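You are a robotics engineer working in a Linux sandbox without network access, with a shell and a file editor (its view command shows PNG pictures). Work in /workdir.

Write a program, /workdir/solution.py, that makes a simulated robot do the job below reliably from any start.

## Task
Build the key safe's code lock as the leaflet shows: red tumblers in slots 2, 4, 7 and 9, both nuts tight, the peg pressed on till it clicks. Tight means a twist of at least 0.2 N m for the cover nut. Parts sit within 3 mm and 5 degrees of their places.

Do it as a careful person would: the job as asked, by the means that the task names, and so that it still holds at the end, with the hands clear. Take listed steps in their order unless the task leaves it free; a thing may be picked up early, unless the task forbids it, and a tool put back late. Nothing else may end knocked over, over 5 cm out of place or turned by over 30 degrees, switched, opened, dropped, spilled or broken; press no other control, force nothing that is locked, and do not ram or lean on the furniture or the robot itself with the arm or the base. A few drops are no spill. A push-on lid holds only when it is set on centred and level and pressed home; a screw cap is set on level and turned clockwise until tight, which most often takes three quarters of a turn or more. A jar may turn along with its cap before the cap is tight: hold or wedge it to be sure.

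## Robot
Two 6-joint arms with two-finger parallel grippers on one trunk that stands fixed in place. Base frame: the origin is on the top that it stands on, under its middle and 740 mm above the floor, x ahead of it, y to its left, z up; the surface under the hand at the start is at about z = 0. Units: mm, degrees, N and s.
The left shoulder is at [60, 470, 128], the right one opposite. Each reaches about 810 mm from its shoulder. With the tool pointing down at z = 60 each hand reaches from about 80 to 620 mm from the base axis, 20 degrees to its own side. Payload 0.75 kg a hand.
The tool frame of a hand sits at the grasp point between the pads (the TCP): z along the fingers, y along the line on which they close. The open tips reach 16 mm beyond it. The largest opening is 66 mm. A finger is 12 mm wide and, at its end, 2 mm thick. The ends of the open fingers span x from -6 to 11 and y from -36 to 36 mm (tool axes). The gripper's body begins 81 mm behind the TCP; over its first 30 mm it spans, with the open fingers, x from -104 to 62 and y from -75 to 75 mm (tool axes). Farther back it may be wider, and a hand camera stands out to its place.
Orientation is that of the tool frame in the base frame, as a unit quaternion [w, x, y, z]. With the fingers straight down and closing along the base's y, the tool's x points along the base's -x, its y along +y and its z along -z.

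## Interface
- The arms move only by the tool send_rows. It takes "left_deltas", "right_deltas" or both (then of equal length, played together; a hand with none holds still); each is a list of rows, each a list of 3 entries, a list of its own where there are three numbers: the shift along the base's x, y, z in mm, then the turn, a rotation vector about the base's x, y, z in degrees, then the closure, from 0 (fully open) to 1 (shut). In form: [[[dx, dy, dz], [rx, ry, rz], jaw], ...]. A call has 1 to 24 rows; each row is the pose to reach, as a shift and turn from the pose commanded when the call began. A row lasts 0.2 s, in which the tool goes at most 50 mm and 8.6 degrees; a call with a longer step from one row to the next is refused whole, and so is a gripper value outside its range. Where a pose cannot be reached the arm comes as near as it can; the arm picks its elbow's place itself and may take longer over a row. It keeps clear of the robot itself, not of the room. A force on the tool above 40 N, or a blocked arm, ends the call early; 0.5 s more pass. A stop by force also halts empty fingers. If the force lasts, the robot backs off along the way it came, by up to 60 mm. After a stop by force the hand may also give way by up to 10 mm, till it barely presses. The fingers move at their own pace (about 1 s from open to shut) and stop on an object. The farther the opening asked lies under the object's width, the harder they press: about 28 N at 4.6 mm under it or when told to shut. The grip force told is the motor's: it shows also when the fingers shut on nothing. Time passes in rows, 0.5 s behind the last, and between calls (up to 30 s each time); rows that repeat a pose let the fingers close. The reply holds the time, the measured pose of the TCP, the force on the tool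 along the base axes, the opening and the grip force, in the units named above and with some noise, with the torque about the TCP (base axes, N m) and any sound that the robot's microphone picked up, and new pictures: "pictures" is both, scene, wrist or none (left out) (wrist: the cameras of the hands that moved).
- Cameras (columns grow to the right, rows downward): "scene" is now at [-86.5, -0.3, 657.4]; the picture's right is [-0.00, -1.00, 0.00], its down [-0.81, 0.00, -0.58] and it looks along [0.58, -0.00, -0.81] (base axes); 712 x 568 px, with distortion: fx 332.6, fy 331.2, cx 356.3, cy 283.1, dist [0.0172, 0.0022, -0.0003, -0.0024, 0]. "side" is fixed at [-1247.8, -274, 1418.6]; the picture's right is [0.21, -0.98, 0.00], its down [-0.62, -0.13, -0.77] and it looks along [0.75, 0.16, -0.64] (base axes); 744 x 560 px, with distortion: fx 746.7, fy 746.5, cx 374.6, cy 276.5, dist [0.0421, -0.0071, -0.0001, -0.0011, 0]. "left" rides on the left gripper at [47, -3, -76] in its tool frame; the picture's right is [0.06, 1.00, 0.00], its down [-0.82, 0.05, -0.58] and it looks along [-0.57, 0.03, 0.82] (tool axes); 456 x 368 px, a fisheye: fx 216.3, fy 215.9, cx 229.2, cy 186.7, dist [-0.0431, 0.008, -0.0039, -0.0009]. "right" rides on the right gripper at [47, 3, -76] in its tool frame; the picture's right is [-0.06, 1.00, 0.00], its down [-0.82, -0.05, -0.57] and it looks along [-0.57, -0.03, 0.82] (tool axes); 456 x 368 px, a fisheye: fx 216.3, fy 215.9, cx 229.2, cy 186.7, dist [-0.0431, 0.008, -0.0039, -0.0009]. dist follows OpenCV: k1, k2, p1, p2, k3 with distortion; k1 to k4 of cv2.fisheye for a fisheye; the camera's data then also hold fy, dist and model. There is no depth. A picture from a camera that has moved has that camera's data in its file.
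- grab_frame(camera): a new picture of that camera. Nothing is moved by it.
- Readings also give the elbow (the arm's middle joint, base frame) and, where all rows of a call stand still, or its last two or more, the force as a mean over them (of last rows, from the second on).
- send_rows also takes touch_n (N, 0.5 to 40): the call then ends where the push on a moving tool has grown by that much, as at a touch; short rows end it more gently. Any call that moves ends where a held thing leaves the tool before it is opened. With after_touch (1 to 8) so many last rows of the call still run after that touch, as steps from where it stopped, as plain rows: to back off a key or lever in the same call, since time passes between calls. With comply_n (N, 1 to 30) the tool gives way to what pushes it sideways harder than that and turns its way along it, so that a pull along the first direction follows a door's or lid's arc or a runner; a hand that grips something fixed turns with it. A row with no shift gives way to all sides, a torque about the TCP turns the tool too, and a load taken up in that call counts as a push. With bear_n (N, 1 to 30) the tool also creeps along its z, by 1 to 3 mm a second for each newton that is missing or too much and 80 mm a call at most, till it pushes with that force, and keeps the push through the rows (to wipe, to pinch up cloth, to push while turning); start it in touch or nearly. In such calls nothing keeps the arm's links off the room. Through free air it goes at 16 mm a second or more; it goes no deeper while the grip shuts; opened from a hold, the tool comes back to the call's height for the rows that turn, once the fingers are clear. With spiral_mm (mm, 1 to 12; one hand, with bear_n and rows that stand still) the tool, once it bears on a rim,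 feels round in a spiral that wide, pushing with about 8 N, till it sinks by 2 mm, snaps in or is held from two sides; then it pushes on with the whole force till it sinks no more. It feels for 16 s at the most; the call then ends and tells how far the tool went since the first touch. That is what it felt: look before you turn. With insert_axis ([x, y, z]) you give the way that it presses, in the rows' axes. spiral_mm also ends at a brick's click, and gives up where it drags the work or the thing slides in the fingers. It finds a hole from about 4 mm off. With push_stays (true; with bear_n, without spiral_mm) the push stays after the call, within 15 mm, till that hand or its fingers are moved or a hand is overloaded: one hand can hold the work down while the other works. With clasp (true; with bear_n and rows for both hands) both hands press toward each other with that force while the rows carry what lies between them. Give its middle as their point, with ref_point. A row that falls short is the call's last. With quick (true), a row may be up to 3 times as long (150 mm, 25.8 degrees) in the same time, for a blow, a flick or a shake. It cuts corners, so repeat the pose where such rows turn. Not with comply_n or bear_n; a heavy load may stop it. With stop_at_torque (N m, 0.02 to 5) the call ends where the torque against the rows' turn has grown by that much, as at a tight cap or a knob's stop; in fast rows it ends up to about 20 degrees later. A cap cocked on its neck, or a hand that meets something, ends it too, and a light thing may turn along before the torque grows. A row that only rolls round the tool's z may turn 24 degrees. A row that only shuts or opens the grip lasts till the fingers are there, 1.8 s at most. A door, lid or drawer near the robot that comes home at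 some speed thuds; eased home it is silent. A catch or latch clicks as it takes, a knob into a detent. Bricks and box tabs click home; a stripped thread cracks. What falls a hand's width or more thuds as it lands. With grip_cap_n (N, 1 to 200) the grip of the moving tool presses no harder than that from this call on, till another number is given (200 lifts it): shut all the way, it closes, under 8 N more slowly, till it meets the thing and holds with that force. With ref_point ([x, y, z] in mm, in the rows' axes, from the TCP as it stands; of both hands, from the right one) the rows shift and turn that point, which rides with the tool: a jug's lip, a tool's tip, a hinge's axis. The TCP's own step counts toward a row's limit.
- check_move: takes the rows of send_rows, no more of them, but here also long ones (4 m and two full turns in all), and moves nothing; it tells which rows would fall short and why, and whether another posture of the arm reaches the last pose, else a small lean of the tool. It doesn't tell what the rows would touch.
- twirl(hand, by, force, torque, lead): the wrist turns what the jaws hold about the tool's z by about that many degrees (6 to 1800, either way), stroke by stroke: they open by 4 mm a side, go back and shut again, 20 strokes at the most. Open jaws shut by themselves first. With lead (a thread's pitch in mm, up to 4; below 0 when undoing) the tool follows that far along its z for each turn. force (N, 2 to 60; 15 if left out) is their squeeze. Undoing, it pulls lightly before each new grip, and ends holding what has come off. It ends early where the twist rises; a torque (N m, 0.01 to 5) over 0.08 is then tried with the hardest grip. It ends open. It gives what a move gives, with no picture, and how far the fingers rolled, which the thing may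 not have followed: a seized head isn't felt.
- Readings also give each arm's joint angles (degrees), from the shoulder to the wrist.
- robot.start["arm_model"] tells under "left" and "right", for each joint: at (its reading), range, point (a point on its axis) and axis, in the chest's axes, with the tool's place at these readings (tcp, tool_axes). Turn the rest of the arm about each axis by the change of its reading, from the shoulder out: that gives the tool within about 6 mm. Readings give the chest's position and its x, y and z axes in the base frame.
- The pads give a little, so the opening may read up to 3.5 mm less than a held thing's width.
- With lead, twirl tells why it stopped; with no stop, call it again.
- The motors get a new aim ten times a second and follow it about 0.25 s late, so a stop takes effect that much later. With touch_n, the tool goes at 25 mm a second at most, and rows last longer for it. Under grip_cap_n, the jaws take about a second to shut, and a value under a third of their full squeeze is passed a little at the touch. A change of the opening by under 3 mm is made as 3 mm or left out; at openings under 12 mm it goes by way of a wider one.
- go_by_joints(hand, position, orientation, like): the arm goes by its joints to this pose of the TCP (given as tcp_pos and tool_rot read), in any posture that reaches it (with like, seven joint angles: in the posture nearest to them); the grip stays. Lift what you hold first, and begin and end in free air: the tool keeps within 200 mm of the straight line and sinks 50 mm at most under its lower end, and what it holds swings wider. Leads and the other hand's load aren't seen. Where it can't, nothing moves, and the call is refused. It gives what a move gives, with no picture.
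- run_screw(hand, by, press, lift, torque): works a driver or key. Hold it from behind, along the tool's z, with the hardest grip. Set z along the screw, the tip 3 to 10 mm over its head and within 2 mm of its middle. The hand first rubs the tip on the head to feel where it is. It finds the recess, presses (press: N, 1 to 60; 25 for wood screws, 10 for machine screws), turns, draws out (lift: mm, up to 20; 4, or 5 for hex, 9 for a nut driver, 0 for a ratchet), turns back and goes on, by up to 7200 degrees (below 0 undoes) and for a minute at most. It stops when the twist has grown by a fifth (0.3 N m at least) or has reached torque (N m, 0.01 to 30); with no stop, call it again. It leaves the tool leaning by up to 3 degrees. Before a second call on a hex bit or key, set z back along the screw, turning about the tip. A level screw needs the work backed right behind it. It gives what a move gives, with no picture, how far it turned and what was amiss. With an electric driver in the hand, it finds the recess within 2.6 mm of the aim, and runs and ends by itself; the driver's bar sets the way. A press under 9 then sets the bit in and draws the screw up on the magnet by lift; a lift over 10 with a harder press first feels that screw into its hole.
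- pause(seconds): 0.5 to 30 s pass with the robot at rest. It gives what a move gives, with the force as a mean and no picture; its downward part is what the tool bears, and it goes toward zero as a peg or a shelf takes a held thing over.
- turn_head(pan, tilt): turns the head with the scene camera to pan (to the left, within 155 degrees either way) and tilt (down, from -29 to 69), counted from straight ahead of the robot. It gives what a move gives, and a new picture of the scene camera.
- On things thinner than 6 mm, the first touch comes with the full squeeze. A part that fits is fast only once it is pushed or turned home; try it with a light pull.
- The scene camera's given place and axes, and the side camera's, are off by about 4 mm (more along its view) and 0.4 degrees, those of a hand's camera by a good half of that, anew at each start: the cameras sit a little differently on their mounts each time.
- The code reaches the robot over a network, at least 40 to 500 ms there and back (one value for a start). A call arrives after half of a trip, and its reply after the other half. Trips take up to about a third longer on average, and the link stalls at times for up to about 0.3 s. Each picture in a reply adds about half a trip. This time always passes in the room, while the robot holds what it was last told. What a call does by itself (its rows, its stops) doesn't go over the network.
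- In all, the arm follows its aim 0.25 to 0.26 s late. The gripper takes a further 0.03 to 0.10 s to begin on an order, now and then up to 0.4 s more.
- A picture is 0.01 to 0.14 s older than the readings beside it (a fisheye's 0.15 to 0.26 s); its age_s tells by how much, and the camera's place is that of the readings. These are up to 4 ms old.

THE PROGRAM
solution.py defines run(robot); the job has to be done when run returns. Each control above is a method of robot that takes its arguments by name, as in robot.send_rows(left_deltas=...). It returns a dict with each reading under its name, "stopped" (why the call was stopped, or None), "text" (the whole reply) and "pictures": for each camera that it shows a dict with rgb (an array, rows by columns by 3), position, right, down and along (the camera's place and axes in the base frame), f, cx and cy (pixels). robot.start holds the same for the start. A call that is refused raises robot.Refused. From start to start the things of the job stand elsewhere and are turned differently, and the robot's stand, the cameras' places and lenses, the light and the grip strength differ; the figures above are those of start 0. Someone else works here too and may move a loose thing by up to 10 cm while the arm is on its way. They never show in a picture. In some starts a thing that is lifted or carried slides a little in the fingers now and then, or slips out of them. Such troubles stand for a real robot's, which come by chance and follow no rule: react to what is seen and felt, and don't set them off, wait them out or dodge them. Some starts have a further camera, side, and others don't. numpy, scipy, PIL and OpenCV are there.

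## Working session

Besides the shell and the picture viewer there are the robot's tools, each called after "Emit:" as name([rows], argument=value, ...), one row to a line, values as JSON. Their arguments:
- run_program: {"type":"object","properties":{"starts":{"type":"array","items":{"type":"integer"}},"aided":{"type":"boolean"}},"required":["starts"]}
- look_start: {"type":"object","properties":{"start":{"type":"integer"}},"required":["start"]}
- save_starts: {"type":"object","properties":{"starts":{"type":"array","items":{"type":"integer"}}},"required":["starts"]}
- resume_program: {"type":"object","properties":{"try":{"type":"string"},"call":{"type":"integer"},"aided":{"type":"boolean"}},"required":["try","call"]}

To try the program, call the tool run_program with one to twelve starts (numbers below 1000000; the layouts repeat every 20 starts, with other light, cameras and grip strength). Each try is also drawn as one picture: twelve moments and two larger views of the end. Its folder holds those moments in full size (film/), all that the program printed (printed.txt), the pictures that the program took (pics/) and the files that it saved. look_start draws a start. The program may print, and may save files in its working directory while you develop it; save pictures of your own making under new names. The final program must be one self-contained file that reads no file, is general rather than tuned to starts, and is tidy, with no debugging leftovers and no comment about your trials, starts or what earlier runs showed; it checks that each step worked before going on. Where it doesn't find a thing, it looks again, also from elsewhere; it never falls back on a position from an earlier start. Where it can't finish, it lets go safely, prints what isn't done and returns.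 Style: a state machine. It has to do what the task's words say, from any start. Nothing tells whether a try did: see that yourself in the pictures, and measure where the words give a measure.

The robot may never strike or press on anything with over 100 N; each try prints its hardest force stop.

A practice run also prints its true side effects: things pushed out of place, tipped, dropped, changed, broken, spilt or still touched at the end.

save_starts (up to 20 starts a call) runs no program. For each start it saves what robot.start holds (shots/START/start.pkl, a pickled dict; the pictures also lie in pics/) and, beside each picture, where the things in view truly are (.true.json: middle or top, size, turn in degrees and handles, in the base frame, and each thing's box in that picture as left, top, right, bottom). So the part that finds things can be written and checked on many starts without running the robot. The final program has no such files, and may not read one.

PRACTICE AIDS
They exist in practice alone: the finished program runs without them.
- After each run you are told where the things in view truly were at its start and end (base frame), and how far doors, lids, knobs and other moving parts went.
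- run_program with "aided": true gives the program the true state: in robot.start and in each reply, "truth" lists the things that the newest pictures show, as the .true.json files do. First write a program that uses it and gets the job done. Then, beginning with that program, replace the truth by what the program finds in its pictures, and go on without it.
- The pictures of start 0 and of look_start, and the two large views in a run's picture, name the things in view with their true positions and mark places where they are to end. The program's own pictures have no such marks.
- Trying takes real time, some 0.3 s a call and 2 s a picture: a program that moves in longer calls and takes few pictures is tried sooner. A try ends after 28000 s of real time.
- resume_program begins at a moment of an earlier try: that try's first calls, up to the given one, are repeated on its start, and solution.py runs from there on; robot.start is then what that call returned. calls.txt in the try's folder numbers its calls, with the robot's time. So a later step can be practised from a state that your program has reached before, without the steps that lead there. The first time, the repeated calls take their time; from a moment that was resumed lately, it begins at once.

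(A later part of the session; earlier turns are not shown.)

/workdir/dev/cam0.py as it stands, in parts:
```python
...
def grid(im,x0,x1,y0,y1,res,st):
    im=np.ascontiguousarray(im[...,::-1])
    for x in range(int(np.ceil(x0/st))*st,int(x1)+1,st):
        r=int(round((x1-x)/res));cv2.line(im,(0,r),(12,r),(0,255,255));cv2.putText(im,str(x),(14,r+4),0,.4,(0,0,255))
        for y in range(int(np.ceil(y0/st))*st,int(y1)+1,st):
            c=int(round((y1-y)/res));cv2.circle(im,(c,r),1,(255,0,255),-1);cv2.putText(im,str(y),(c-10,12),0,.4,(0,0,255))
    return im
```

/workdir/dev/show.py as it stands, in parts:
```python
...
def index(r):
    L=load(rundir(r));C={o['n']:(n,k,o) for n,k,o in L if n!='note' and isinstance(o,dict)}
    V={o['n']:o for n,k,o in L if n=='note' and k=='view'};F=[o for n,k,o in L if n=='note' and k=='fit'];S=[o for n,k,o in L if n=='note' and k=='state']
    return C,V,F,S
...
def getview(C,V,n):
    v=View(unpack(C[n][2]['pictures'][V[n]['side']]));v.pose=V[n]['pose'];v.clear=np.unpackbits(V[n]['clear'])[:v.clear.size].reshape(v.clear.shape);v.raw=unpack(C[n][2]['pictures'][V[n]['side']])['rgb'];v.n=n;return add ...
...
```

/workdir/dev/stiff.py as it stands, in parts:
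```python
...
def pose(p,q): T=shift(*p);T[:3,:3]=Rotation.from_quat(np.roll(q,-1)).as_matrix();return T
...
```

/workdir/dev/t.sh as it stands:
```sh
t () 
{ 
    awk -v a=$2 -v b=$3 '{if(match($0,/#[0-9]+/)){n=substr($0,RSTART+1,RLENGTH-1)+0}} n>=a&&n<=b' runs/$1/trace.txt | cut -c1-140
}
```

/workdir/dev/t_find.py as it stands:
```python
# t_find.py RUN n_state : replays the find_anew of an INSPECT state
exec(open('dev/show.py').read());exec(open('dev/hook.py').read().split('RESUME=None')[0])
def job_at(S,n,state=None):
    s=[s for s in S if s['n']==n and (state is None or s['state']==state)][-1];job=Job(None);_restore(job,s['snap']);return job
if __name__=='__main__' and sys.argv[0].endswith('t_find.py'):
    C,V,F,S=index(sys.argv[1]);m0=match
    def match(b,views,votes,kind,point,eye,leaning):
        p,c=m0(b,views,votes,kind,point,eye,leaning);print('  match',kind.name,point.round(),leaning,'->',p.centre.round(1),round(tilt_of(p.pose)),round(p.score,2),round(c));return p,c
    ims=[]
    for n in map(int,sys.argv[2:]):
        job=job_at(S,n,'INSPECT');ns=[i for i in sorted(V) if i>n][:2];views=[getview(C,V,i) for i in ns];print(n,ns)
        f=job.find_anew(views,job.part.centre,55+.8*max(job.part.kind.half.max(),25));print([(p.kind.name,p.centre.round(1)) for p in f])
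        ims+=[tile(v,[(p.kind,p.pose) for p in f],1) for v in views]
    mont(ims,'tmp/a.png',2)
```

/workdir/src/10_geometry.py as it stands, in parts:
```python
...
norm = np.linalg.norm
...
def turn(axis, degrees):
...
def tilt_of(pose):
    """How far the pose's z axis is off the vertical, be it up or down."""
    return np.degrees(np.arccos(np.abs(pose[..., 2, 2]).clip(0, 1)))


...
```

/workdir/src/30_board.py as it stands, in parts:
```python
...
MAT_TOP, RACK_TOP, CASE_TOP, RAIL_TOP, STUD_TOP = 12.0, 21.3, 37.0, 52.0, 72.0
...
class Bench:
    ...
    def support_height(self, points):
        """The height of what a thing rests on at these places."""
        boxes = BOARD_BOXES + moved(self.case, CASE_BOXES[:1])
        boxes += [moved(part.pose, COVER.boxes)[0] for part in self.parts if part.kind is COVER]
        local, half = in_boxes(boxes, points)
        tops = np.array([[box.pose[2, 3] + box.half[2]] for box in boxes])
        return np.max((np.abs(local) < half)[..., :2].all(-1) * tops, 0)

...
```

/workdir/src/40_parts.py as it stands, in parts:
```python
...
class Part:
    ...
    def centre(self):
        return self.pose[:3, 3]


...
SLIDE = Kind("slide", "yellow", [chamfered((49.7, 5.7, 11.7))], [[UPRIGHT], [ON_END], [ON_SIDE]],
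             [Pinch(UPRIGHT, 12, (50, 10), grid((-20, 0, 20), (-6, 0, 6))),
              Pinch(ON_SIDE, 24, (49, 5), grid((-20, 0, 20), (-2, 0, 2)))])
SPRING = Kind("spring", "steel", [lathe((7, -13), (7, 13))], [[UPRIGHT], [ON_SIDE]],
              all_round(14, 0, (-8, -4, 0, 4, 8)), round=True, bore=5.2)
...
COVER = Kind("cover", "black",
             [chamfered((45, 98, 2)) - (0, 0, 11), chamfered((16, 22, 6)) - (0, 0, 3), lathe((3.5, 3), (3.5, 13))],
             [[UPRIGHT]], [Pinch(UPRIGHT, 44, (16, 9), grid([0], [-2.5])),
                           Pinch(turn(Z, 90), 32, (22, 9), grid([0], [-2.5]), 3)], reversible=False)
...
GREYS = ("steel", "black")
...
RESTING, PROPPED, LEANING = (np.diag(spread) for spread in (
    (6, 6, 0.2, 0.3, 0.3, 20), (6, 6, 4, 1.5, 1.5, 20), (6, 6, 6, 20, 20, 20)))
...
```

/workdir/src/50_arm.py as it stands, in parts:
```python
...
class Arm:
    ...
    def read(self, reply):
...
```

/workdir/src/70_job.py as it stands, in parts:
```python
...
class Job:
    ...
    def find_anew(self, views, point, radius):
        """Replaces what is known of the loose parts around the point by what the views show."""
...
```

View /workdir/tmp/a.png

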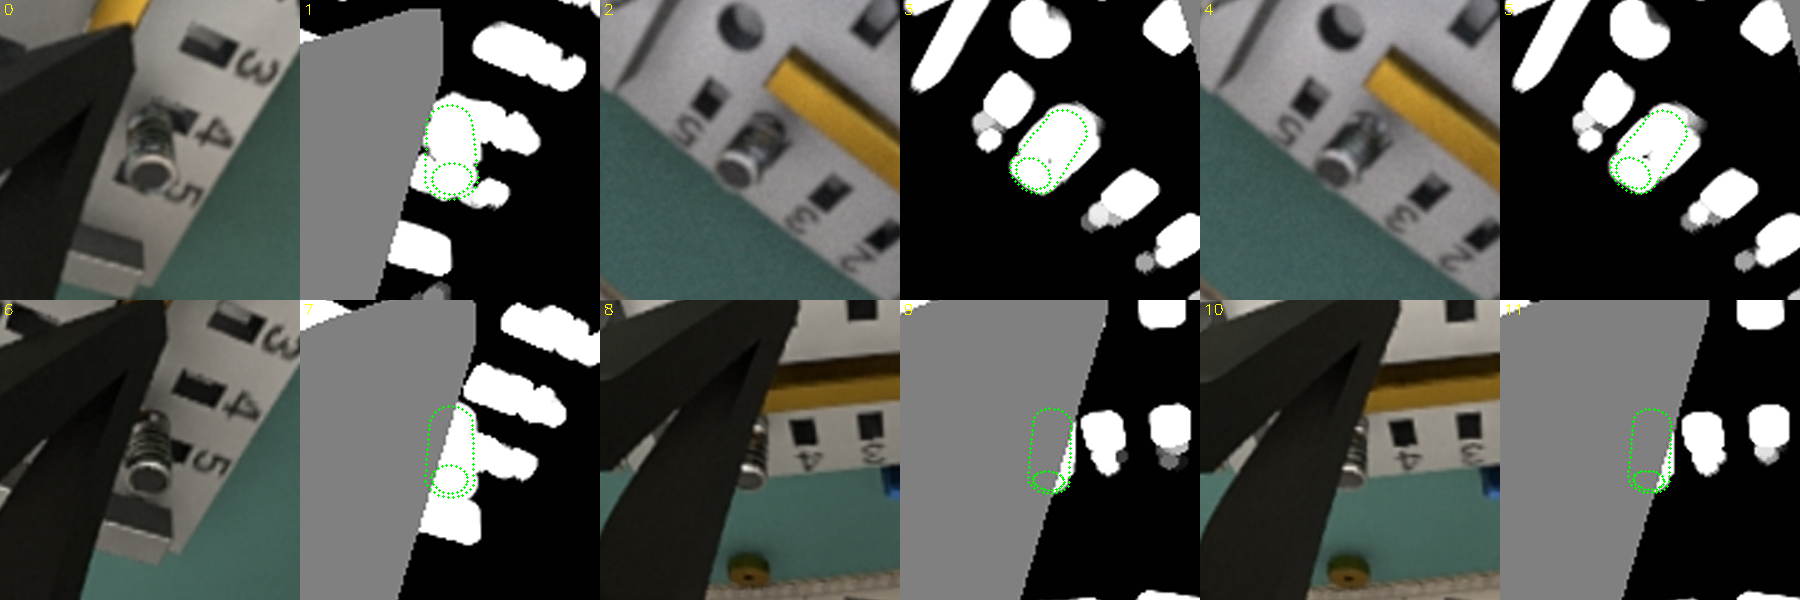

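```bash
cd /workdir && cat > tmp/v7.py <<'E'
exec(open('dev/t_find.py').read())
rng=np.random.default_rng(0)
for r,p,prs in (('050/100',np.array([23,-30,51.]),[(181,182),(186,187),(72,73),(291,292)]),('050/106',np.array([19,-43,51.]),[(289,290)])):
    C,V,F,S=index(r);s=[s for s in S if s['state']=='SEARCH'][0];job=job_at(S,s['n'],'SEARCH');job.bench.parts=[q for q in job.bench.parts if q.seated]
    for ns in prs:
        vs=[getview(C,V,n) for n in ns];votes=[v.votes['steel'] for v in vs];out=[]
        for pt in [p+(5,-4,0),p+(-8,6,0)]+[np.r_[rng.uniform(-40,40),rng.uniform(-70,70),50] for _ in range(6)]:
            q,c=match(job.bench,vs,votes,SPRING,pt,vs[0].pose[:3,3],False);out.append(f'{norm(q.centre-p):.0f}:s{q.score:.2f}/{c:.0f}')
        print(ns,*out)
E
python tmp/v7.py; . dev/t.sh; t 050_start104 63 112 | grep -v "^CHOOSE\|^RECO\|^SURV" | cut -c1-130 | head -40
```

```text
(181, 182) 1:s0.42/361 1:s0.40/358 1:s0.40/370 75:s0.23/147 81:s0.23/50 80:s0.33/1 111:s0.19/-21 26:s0.32/201
(186, 187) 1:s0.51/363 1:s0.52/348 20:s0.49/138 1:s0.51/346 28:s0.16/47 59:s0.50/29 62:s0.41/67 66:s0.36/14
(72, 73) 1:s0.57/354 1:s0.57/335 1:s0.57/317 94:s0.39/37 66:s0.36/11 1:s0.57/326 90:s0.00/0 1:s0.57/297
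(291, 292) 1:s0.50/354 1:s0.51/336 93:s0.43/17 1:s0.51/367 1:s0.52/321 1:s0.49/323 93:s0.41/6 77:s0.00/0
(289, 290) 1:s0.36/348 1:s0.38/342 105:s0.34/93 1:s0.34/335 1:s0.37/364 20:s0.16/194 103:s0.37/13 60:s0.17/164
  load #63 h[-0.9 0 -3.3 0 -0.7 0.1] s0.96/0.97 o6.7 seat[-11.2 9.5 44.3] err[-0.1 0.3 0.3] tt0
!! TEST RELEASE tumbler 2 [16.9 34.3 82.3]
!! seat: released
INSPECT #69 t150 [tumbler 2] red tumbler [16.4 53.2 44]
  found #71 red tumbler [17.2 53.2 44.1] t90 s0.73 err[0.2 0.2 2.1] tt90
PLAN #71 t157 [tumbler 2] 
PICK #71 t157 [tumbler 2] left w8 o15 c8.1 tilt 40/50 stage pad[-3 0 0]
  follow_part #72 d[-1 1.6 0 0 -0.1 0.5] s0.20 err[-0.8 1.8 2.1] tt90
!! pick: the red tumbler is not where it was
INSPECT #75 t169 [tumbler 2] red tumbler [16.3 53.1 44]
  found #77 red tumbler [17.2 52.9 44] t90 s0.74 err[0.2 -0.1 2] tt90
PLAN #77 t176 [tumbler 2] 
PICK #77 t176 [tumbler 2] left w8 o15 c11.2 tilt 40/50 stage pad[-3 0 0]
  follow_part #78 d[-0.4 1.8 0 0 0 3.9] s0.16 err[-0.2 1.7 2] tt90
!! pick: the red tumbler is not where it was
INSPECT #81 t188 [tumbler 2] red tumbler [16.3 53 44]
  found #83 red tumbler [16.9 53.2 41.4] t90 s0.73 err[-0.1 0.2 -0.6] tt90
PLAN #83 t196 [tumbler 2] 
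!! plan: no room to take the red tumbler
INSPECT #86 t201 [tumbler 2] red tumbler [16.9 53.2 41.4]
  found #88 red tumbler [17.2 53 44.1] t90 s0.75 err[0.2 0 2.1] tt90
PLAN #88 t209 [tumbler 2] 
PICK #88 t209 [tumbler 2] left w8 o15 c8.1 tilt 40/50 stage pad[-3 0 0]
  follow_part #89 d[-2.2 1.7 0 0 -0.1 0.6] s0.52 err[-2 1.7 2] tt90
  follow_part #90 d[-0.2 -1.8 0 -0.2 -0.1 1.6] s0.53 err[-2.2 -0.1 2] tt90
  follow_part #92 d[-0.2 1.6 -0.1 0 0.2 -0.9] s0.47 err[-2.4 1.5 1.9] tt90
  follow_part #94 d[0.3 -1.6 0 -0.2 0 -0.6] s0.51 err[-2.1 -0.1 1.9] tt90
  follow_part #96 d[-0.2 0.9 -0.2 -0.1 0 0.4] s0.52 err[-2.2 0.8 1.8] tt90
  follow_part #98 d[-0.1 0.5 -0.2 0 0 -0.6] s0.54 err[-2.3 1.4 1.6] tt90
  follow_part #100 d[0.1 0 -0.1 0 0.1 0.1] s0.52 err[-2.2 0.3 1.6] tt90
!! pick: the fingers do not get round the red tumbler
INSPECT #103 t234 [tumbler 2] red tumbler [16.4 53.4 44]
  found #105 red tumbler [17.1 53 41.4] t90 s0.67 err[0.1 -1 -0.6] tt90
PLAN #105 t242 [tumbler 2] 
!! plan: no room to take the red tumbler
INSPECT #108 t248 [tumbler 2] red tumbler [17.1 53 41.4]
  found #110 red tumbler [17 53.1 41.4] t90 s0.76 err[0 -0.9 -0.6] tt90
PLAN #110 t256 [tumbler 2] 
!! plan: no room to take the red tumbler
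```

```bash
cd /workdir && . dev/t.sh; t 050_start110 418 442 | grep -v "^CHOOSE\|^RECO\|^SURV" | cut -c1-130 | head -20; echo; t 050_start103 486 545 | grep -v "^CHOOSE\|^RECO\|^SURV\|^PLAN" | cut -c1-130 | head -42
```

```text
  load #418 h[-0.6 0 -1.5 0.2 -0.1 0] s0.77/0.84 o43.5 seat[-13.6 -81 44.9] err[-0.3 0 -1.1] tt0
!! TEST RELEASE cover [-13.3 -81 111.9]
!! seat: released
INSPECT #424 t891 [cover] cover [-74.8 -75.9 31]
  found #426 cover [-69.9 -77.3 24.9] t2 s0.58 err[10.1 -1.3 -21.1] tt30
PLAN #426 t898 [cover] 
PICK #426 t898 [cover] left w44 o58 c0.3 tilt 2/0 seat pad[0 0 -2.5]
  follow_part #428 d[0.2 -0.6 0.1 -0.1 0.3 0.6] s0.51 err[10.3 -1.8 -21] tt30
  follow_part #429 d[-2 -0.8 0.2 -0.1 0.4 -1.2] s0.61 err[10.3 -1.6 -19.8] tt29
  follow_part #431 d[0.1 -0.3 0.1 0 0.3 0] s0.63 err[10.4 -1.9 -19.8] tt29
  follow_part #433 d[0.1 0.1 0.1 0 0.3 0] s0.63 err[10.5 -1.7 -19.7] tt29
  follow_part #435 d[0 -0.1 0 0 0.2 0] s0.63 err[10.5 -1.9 -19.7] tt29
  follow_part #437 d[0.1 0.5 0 0.1 0.2 0] s0.63 err[10.6 -1.4 -19.6] tt29
  follow_part #439 d[0 -0.2 0 0 0.2 0.1] s0.63 err[10.6 -1.6 -19.6] tt29
!! pick: the fingers do not get round the cover
INSPECT #442 t932 [cover] cover [-75.1 -76.6 31]

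INSPECT #491 t899 [cover] cover [-64.3 -85.4 31]
  found #493 cover [-65.9 -85.8 29.7] t5 s0.59 err[11.1 -0.8 -17.3] tt31
PICK #493 t905 [cover] left w44 o58 c0.4 tilt 15/10 seat pad[0 0 -2.5]
  follow_part #495 d[-0.9 0.3 0.1 0 0.2 -0.2] s0.45 err[10.2 -0.5 -17.2] tt31
  follow_part #496 d[-0.5 0.9 0 0.2 0.2 -0.5] s0.52 err[10.7 0.4 -16.2] tt31
  follow_part #498 d[0 -0.1 -0.1 0 0.1 0.1] s0.53 err[10.7 0.3 -16.3] tt31
  follow_part #500 d[-0.1 -0.3 -0.1 0 0.1 0] s0.51 err[10.6 1 -16.4] tt31
  follow_part #502 d[0 0.3 -0.2 0 0 -0.1] s0.54 err[10.6 1.3 -16.6] tt31
  follow_part #504 d[0 -0.1 0 0 0.1 -0.1] s0.52 err[10.6 1.2 -16.6] tt31
  follow_part #506 d[0 0 0.1 0 0.3 0.2] s0.53 err[10.6 1.2 -16.6] tt31
!! pick: the fingers do not get round the cover
INSPECT #509 t934 [cover] cover [-68.4 -87.7 31]
  found #511 cover [-66.7 -86.5 31.4] t6 s0.54 err[11.3 -0.5 -14.6] tt31
PICK #511 t940 [cover] right w44 o58 c0.4 tilt 6/0 seat pad[0 0 -2.5]
  follow_part #512 d[0.9 0.2 0.1 0.1 0 0.1] s0.30 err[12.2 -0.2 -14.5] tt31
!! pick: the cover is not where it was
INSPECT #515 t952 [cover] cover [-68 -87.9 31]
  found #517 cover [-66.7 -86.5 31] t5 s0.57 err[11.3 -0.5 -15] tt31
PICK #517 t958 [cover] left w44 o58 c0.4 tilt 5/0 seat pad[0 0 -2.5]
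  follow_part #520 d[1 -0.7 0 -0.1 -0.1 0.2] s0.34 err[12.3 -1.2 -15] tt31
  follow_part #521 d[-0.7 0 0 0 0.1 1.9] s0.21 err[11.6 -1.2 -15] tt31
!! pick: the cover is not where it was
INSPECT #525 t979 [cover] cover [-68.1 -87.9 31]
  found #527 cover [-66.8 -85.7 29.8] t6 s0.57 err[11.2 0.3 -16.2] tt31
PICK #527 t985 [cover] right w44 o58 c2.5 tilt 46/40 seat pad[0 0 -2.5]
  reg #528 NONE
  follow_part #528 d[-2.4 -1.4 0 -0.5 -0.1 -0.8] s0.44 err[8.7 -1 -16.2] tt31
  reg #529 NONE
  follow_part #529 d[-0.3 -1.9 0.1 -0.8 0 -1] s0.30 err[8.4 -2.9 -16] tt31
!! pick: the cover is not where it was
INSPECT #532 t999 [cover] cover [-69 -87.4 31]
  found #534 cover [-66.9 -86.8 31.4] t6 s0.49 err[11.1 -0.8 -14.6] tt31
  found #536 cover [-65.5 -86.5 26.4] t2 s0.54 err[12.5 -0.5 -19.6] tt31
PICK #536 t1013 [cover] right w44 o58 c2.2 tilt 42/40 seat pad[0 0 -2.5]
  follow_part #538 d[-1.3 0.1 0 0 0 -0.4] s0.44 err[11.2 -0.4 -19.6] tt31
  follow_part #539 d[-2.3 0.1 0 0 0.1 1.7] s0.46 err[9.9 -2.3 -19.6] tt30
  follow_part #541 d[-0.7 0 0 0 0 0.8] s0.47 err[10.2 -2.3 -19.6] tt30
!! pick: stopped in row 5 (right hand): the force on the tool passed its limit at 41 N (the readings are from after the stop); the
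```

```bash
cd /workdir && grep -n GREYS src/*; python - <<'E'
import sys;sys.path.insert(0,'dev');from ed import sub
sub('40','GREYS = ("steel", "black")\n','','view.fisheye and colour not in GREYS','view.fisheye and colour != "steel"',
'''    rests = sum(kind.rests, [])
    if leaning:…RESTING, PROPPED''','''    if kind is COVER:
        tilts = grid((-14, 0, 14), range(-30, 31, 15)) if leaning else [(0, 0)]
        return [turn(Z, range(-90, 90, 6)) @ turn(X, end) @ turn(Y, side) for end, side in tilts]
    rests = sum(kind.rests, [])
    if leaning:
        rests = [turn(X, tilt) @ turn(Z, spin) for tilt in range(0, 91 if kind.reversible else 181, 30)
                 for spin in ([0] if kind.round or tilt == 0 else range(0, 180, 45))]
    step = 30 if leaning else 6 if kind is SLIDE else 15
    span = 90 if kind.reversible and not leaning else 180
    return [turn(Z, [0] if kind.round and tilt_of(rest) < 1 else range(-span, span, step)) @ rest for rest in rests]


def footings(bench, kind, point, leaning):
    """The places around the point where a part may be found, each with the height of its lowest corner."""
    steps = np.arange(-12, 13) * (3.75 if kind is COVER else 2.25 if kind is SLIDE else 1.5)
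    places = grid(point[0] + steps, point[1] + steps, [0])
    ground, rises = bench.support_height(places), range(-12, 25, 3)
    if kind is COVER:  # it lies on its battens, or on the studs
        ground, rises = ground + np.where(ground < CASE_TOP, 6, 28), range(-54, 13, 6)
    return np.vstack([np.c_[places[:, :2], (ground + rise).clip(0)] for rise in (rises if leaning else [0])])


''','''    steps = np.arange(-12, 13) * (3.75 if kind is COVER else 2.25 if kind is SLIDE else 1.5)
    places = grid(point[0] + steps, point[1] + steps, range(-12, 25, 3) if leaning else [0])…    support, close''','''    places = footings(bench, kind, point, leaning)
''','int(1.7 * steps[-1] * scale) + 2','int(0.85 * np.ptp(places[:, 0]) * scale) + 2')
E
cat > tmp/v8.py <<'E'
exec(open('dev/t_find.py').read())
import multiprocessing as mp;cv2.setNumThreads(1)
def one(a):
    r,n=a;C,V,F,S=index(r);job=job_at(S,n,'INSPECT');ns=[i for i in sorted(V) if i>n][:2];views=[getview(C,V,i) for i in ns];t0=time.time()
    f=[q for q in job.find_anew(views,job.part.centre,133) if q.kind is COVER];t=[t for t in C[ns[1]][2]['truth'] if t['name']=='lock cover'][0]
    return r,n,[(q.centre.round(1),round(tilt_of(q.pose)),round(float(q.score),2)) for q in f],np.array(t['centre'])-(X0(int(r[4:])),0,0),t['tilt'],round(time.time()-t0)
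for x in mp.Pool(2).imap(one,[('050/110',424),('050/110',442),('050/103',491),('050/103',509),('050/103',532),('047/82',456)][:5]): print(*x)
E
python tmp/v8.py
```

```text
src/40_parts.py:92:GREYS = ("steel", "black")
src/40_parts.py:322:                for leaning in (False, True)[:1 + (view.fisheye and colour not in GREYS)] if sorts else ():
050/110 424 [(array([-80.4, -76.1, 44.5]), 30, 0.81)] [-80 -76 46] 30 16
050/110 442 [(array([-81.7, -77.9, 44.6]), 29, 0.81)] [-82 -77 45] 29 16
050/103 491 [(array([-77.3, -84.9, 45.9]), 31, 0.87)] [-77 -85 47] 31 16
050/103 509 [(array([-78, -86, 45.4]), 31, 0.88)] [-78 -86 46] 31 17
050/103 532 [(array([-78.2, -86, 44.9]), 31, 0.9)] [-78 -86 46] 31 15
```

```bash
cd /workdir && . dev/t.sh; grep -E "^!!|\[peg\]|found.*peg" runs/050_start103/trace.txt | sed -n '/\[peg\]/,$p' | grep -v "^CHOOSE\|^RECO\|^SURV\|^PLAN" | cut -c1-110 | head -40; echo; t 050_start103 186 218 | cut -c1-120 | head -22
```

```text
SEARCH #981 t1756 [peg] 
  found #1044 peg [73.9 -360.2 12.8] t0 s0.80 err[-0.1 -0.2 -0.2] tt180
INSPECT #1044 t1947 [peg] peg [73.9 -360.2 12.8]
  found #1046 peg [74.2 -360.2 13] t0 s0.87 err[0.2 -0.2 0] tt180
PICK #1046 t1952 [peg] right w18 o32 c1.6 tilt 40/46 stage pad[0 0 -6]
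SET_DOWN #1052 t1962 [peg] 
INSPECT #1059 t1973 [peg] peg [124.7 -59.3 18.1]
  found #1061 peg [124.4 -58.3 20.6] t86 s0.92 err[-0.6 -0.3 -0.4] tt94
PICK #1061 t1978 [peg] left w18 o32 c4.2 tilt 24/70 seat pad[0 0 -6]
!! pick: the peg is not where it was
INSPECT #1066 t1991 [peg] peg [156.3 15.7 20.9]
  found #1068 peg [156.8 15.6 20.9] t86 s0.92 err[-0.2 -0.4 -0.1] tt94
PICK #1068 t1998 [peg] right w18 o32 c3.1 tilt 44/50 seat pad[0 0 -6]
SEAT #1073 t2012 [peg] 
!! TEST RELEASE peg [17 5.6 120.7]
!! seat: released
SEARCH #1080 t2025 [peg] 
SEARCH #1093 t2065 [peg] 
  found #1097 peg [69.3 27 20.7] t86 s0.89 err[0.3 0 -0.3] tt94
INSPECT #1097 t2079 [peg] peg [69.3 27 20.7]
  found #1100 peg [69.2 27 20.5] t86 s0.81 err[0.2 0 -0.5] tt94
PICK #1100 t2090 [peg] left w18 o32 c0.1 tilt 4/4 stage pad[0 0 -6]
SET_DOWN #1109 t2106 [peg] 
INSPECT #1114 t2113 [peg] peg [157.2 59.5 23.9]
  found #1116 peg [156.8 59.9 20.6] t86 s0.90 err[-0.2 -0.1 -0.4] tt94
PICK #1116 t2117 [peg] left w18 o32 c4.0 tilt 44/50 seat pad[0 0 -6]
SEAT #1122 t2127 [peg] 
CHECK #1134 t2143 [peg] 
PRESS #1137 t2156 [peg] 
!! the lock is built

  load #187 h[2.4 -0.2 1.4 0 12.1 -0.3] s0.86/0.99 o12.9 seat[0.3 1.9 16.7] err[0.3 -3.1 -1.3] tt163
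  lower - [2.3 -0.1 12.7] F[1.7, 0.6, 7.0]
  load #190 h[2.4 -0.1 1.4 0 12.3 -0.3] s0.75/0.69 o13.2 seat[-2 1.1 15.7] err[0.1 -3.8 -3.3] tt160
  lower - [-2 -1.9 11.1] F[-1.0, 0.6, 7.1]
  load #194 h[2.7 -0.2 1.3 0.1 14.3 -0.5] s0.79/0.71 o13.2 seat[-0.3 0.7 14.9] err[-0.2 -4.4 -2.1] tt155
  lower - [0.7 1.4 11.5] F[-4.1, 10.3, 3.7]
  load #197 h[-3.1 -0.1 1.6 0.3 -16.2 -0.8] s0.71/0.98 o13.2 seat[0.3 7.9 12.9] err[0.3 -0.1 -5.1] tt152
  lower + [-5.9 2.1 9.9] F[1.7, -7.7, -1.5]
  lower - [-4.3 0.8 9.6] F[-6.2, 10.2, 10.4]
  load #201 h[-3.4 0 1.3 0.3 -18.5 -0.6] s0.98/0.98 o13.2 seat[-4.7 1.4 9.6] err[-0.6 -1.7 -4.4] tt180
  load #202 h[-3.5 -0.1 1.2 0.3 -19.5 -0.4] s0.99/0.99 o13.2 seat[1.2 3.1 11.6] err[0.3 -1.8 -4.4] tt179
  lower + [0.7 1.1 9.9] F[1.0, 1.2, 9.3]
  lower - [1.8 -0.2 11.6] F[-1.1, 5.0, 16.7]
  load #205 h[-3.3 -0.1 1.2 0.3 -19.8 -0.6] s0.94/0.94 o13.2 seat[1.9 -0.3 11.6] err[0 -2.2 -4.4] tt177
  load #206 h[-3.3 0 1.2 0.3 -19.9 -0.7] s0.97/0.98 o13.2 seat[1 1.9 11.7] err[-0.9 -2 -4.3] tt178
  lower - [3.5 1.1 13.8] F[-2.2, 7.0, 15.0]
  load #209 h[-3.4 -0.1 1.2 0.3 -20.1 -0.4] s0.97/0.98 o13.2 seat[-2.7 2.1 11.5] err[-0.6 -1.7 -4.5] tt177
  lower - [0.4 0.9 14.9] F[-3.3, 10.1, 22.9]
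  load #212 h[-3.4 -0.1 1.2 0.3 -20 -0.3] s0.88/0.89 o13.2 seat[-0.3 0.3 13.7] err[-0.2 -2.6 -4.3] tt177
  lower - [2.2 -0.5 12.9] F[-4.1, 10.0, 19.3]
  load #215 h[-3.4 -0.1 1.1 0.3 -20.1 -0.3] s0.98/0.98 o13.2 seat[0 1.9 12.4] err[1.1 -1.9 -4.6] tt178
  lower - [2.2 1.2 14.7] F[-2.3, 4.7, 19.6]
```

```bash
cd /workdir && cat > tmp/slid.py <<'E'
import re,glob,numpy as np
R=[]
for f in sorted(glob.glob('runs/0[345]*/trace.txt')):
    if int(f[5:8])<39: continue
    cur=None
    for l in open(f):
        m=re.match(r'([A-Z_]+) #(\d+) t\d+ \[(.*?)\](.*)',l)
        if m:
            if cur: cur['next']=m[1];R.append(cur)
            if m[1]=='PICK': pk=m[4]
            cur=dict(tag=f'{f[5:-10]} #{m[2]} {m[3]}{pk}',h=[],p=0,F=0,msg='') if m[1]=='SEAT' else None
        elif cur:
            m=re.match(r'  load #\d+ h\[(.*?)\]',l)
            if m: cur['h'].append([float(x) for x in m[1].split()])
            m=re.match(r'  lower (.).*F\[(.*)\]',l)
            if m: cur['p']+=m[1]=='-';cur['F']=max(cur['F'],np.linalg.norm(eval(m[2])))
            if l[:2]=='!!': cur['msg']=l[3:40].strip()
R=[r for r in R if r['h'] and 'released' not in r['msg']];print(len(R),np.bincount([r['p'] for r in R]))
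for r in R:
    h=np.array(r['h']);a=np.linalg.norm(h[:,3:],axis=1)
    if a.max()>6 or r['p']>7: print(re.sub(r' c[\d.]+| seat| o\d+|_start',' ',r['tag'])[:75],f"rot {a[0]:.0f}-{a.max():.0f} sh{np.linalg.norm(h[:,:3],axis=1).max():.1f} p{r['p']} F{r['F']:.0f}",r['msg'])
E
python tmp/slid.py;  . dev/t.sh; t 050_start103 170 186 | cut -c1-120
```

```text
765 [514 145  39  27  21   4   7   3   1   0   0   0   4]
040 69 #253 tumbler 1 left w8   tilt 0/0  pad[0 0 7] rot 0-2 sh0.6 p12 F13 seat: the tumbler 1 does not go in
040 69 #299 tumbler 1 left w8   tilt 0/0  pad[0 0 7] rot 0-2 sh1.2 p12 F15 seat: the tumbler 1 does not go in
040 69 #350 tumbler 1 left w14   tilt 0/0  pad[0 2 7] rot 0-100 sh15.3 p6 F21 seat: stopped in row 6 (left hand): t
040 72 #284 tumbler 0 right w8   tilt 0/0  pad[0 0 7] rot 1-6 sh2.2 p1 F15 
041 75 #558 peg right w18   tilt 44/50  pad[0 0 -6] rot 1-6 sh0.6 p0 F9 
041 76 #16 slide right w12   tilt 20/20  pad[0 0 6] rot 1-7 sh1.6 p2 F15 
041 78 #184 tumbler 9 left w14   tilt 50/40  pad[0 3.5 -7] rot 0-9 sh3.2 p2 F9 
042 68 #296 tumbler 0 left w14   tilt 37/30  pad[0 2 7] rot 1-21 sh3.0 p7 F14 seat: the blue tumbler has turned in
046 84 #18 slide right w12   tilt 0/0  pad[0 0 6] rot 1-7 sh0.8 p1 F6 
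046 84 #309 tumbler 8 left w14   tilt 0/0  pad[0 -2 7] rot 1-7 sh4.1 p6 F14 
046 87 #294 tumbler 9 right w8   tilt 16/10  pad[-3 0 7] rot 12-21 sh2.4 p12 F17 seat: the tumbler 9 does not go in
049 94 #313 tumbler 0 right w8   tilt 0/0  pad[0 0 7] rot 0-6 sh2.7 p7 F15 
049 95 #54 tumbler 2 left w8   tilt 0/0  pad[0 0 7] rot 1-4 sh3.8 p8 F16 
049 97 #184 tumbler 4 left w8   tilt 0/0  pad[0 0 7] rot 0-6 sh1.8 p7 F15 
049 99 #16 slide left w12   tilt 0/0  pad[0 0 6] rot 1-8 sh4.7 p1 F13 
050 101 #16 slide left w12   tilt 0/0  pad[0 0 6] rot 0-8 sh2.9 p1 F9 
050 103 #175 tumbler 9 left w14   tilt 50/40  pad[0 3.5 7] rot 2-20 sh3.7 p12 F25 seat: the tumbler 9 does not go in
050 110 #16 slide left w12   tilt 0/0  pad[0 0 6] rot 1-11 sh3.8 p4 F12 
050 111 #38 slide right w12   tilt 0/0  pad[0 0 6] rot 0-20 sh6.4 p1 F14 
  found #171 red tumbler [147.7 379.7 4.1] t90 s0.87 err[-0.3 -0.3 0.1] tt90
PLAN #171 t315 [tumbler 9] 
PICK #171 t315 [tumbler 9] left w14 o28 c5.6 tilt 50/40 seat pad[0 3.5 7]
  follow_part #172 d[0.1 0.2 -0.1 0 0.2 -0.3] s0.96 err[-0.2 -0.1 0] tt90
  reg #173 NONE
  follow_part #173 d[-0.1 0.1 0 0 -0.2 0.5] s0.98 err[-0.2 0 0] tt90
  load #175 h[0.3 -0.1 -0.2 0.1 -0.3 -0.4] s0.99/0.99 o12.9 seat[175.2 405.4 -3.7] err[0.4 0 0.3] tt90
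SEAT #175 t326 [tumbler 9] 
  load #176 h[0.3 0 -0.2 0.1 -1.9 -0.2] s0.96/0.97 o12.9 seat[-0.2 -1.8 36.7] err[-0.2 0.1 -0.3] tt180
  load #177 h[0.5 -0.1 -0.2 0.1 -0.3 -0.3] s0.90/0.95 o12.9 seat[0.7 -0.4 22.4] err[-0.2 0.5 -0.6] tt178
  load #178 h[2.5 -0.1 1.2 0 12.8 -0.3] s0.77/0.95 o12.9 seat[-1 -2.5 17] err[-0.9 -2.5 0] tt179
  lower - [-1.3 -2.3 12.7] F[-1.0, -2.0, 6.7]
  load #181 h[2.4 -0.1 1.3 0 12.4 -0.3] s0.92/0.99 o12.9 seat[1 1.6 15.3] err[0 -2.4 -0.7] tt167
  lower - [1.5 -1.1 13.1] F[-1.4, -1.0, 8.3]
  load #184 h[2.5 -0.1 1.4 -0.1 12.2 0.1] s0.89/0.99 o12.9 seat[-0.3 1.8 14.7] err[-0.2 -3.2 -1.3] tt163
  lower - [0.3 -0.6 12.3] F[-0.1, -0.5, 6.8]
```

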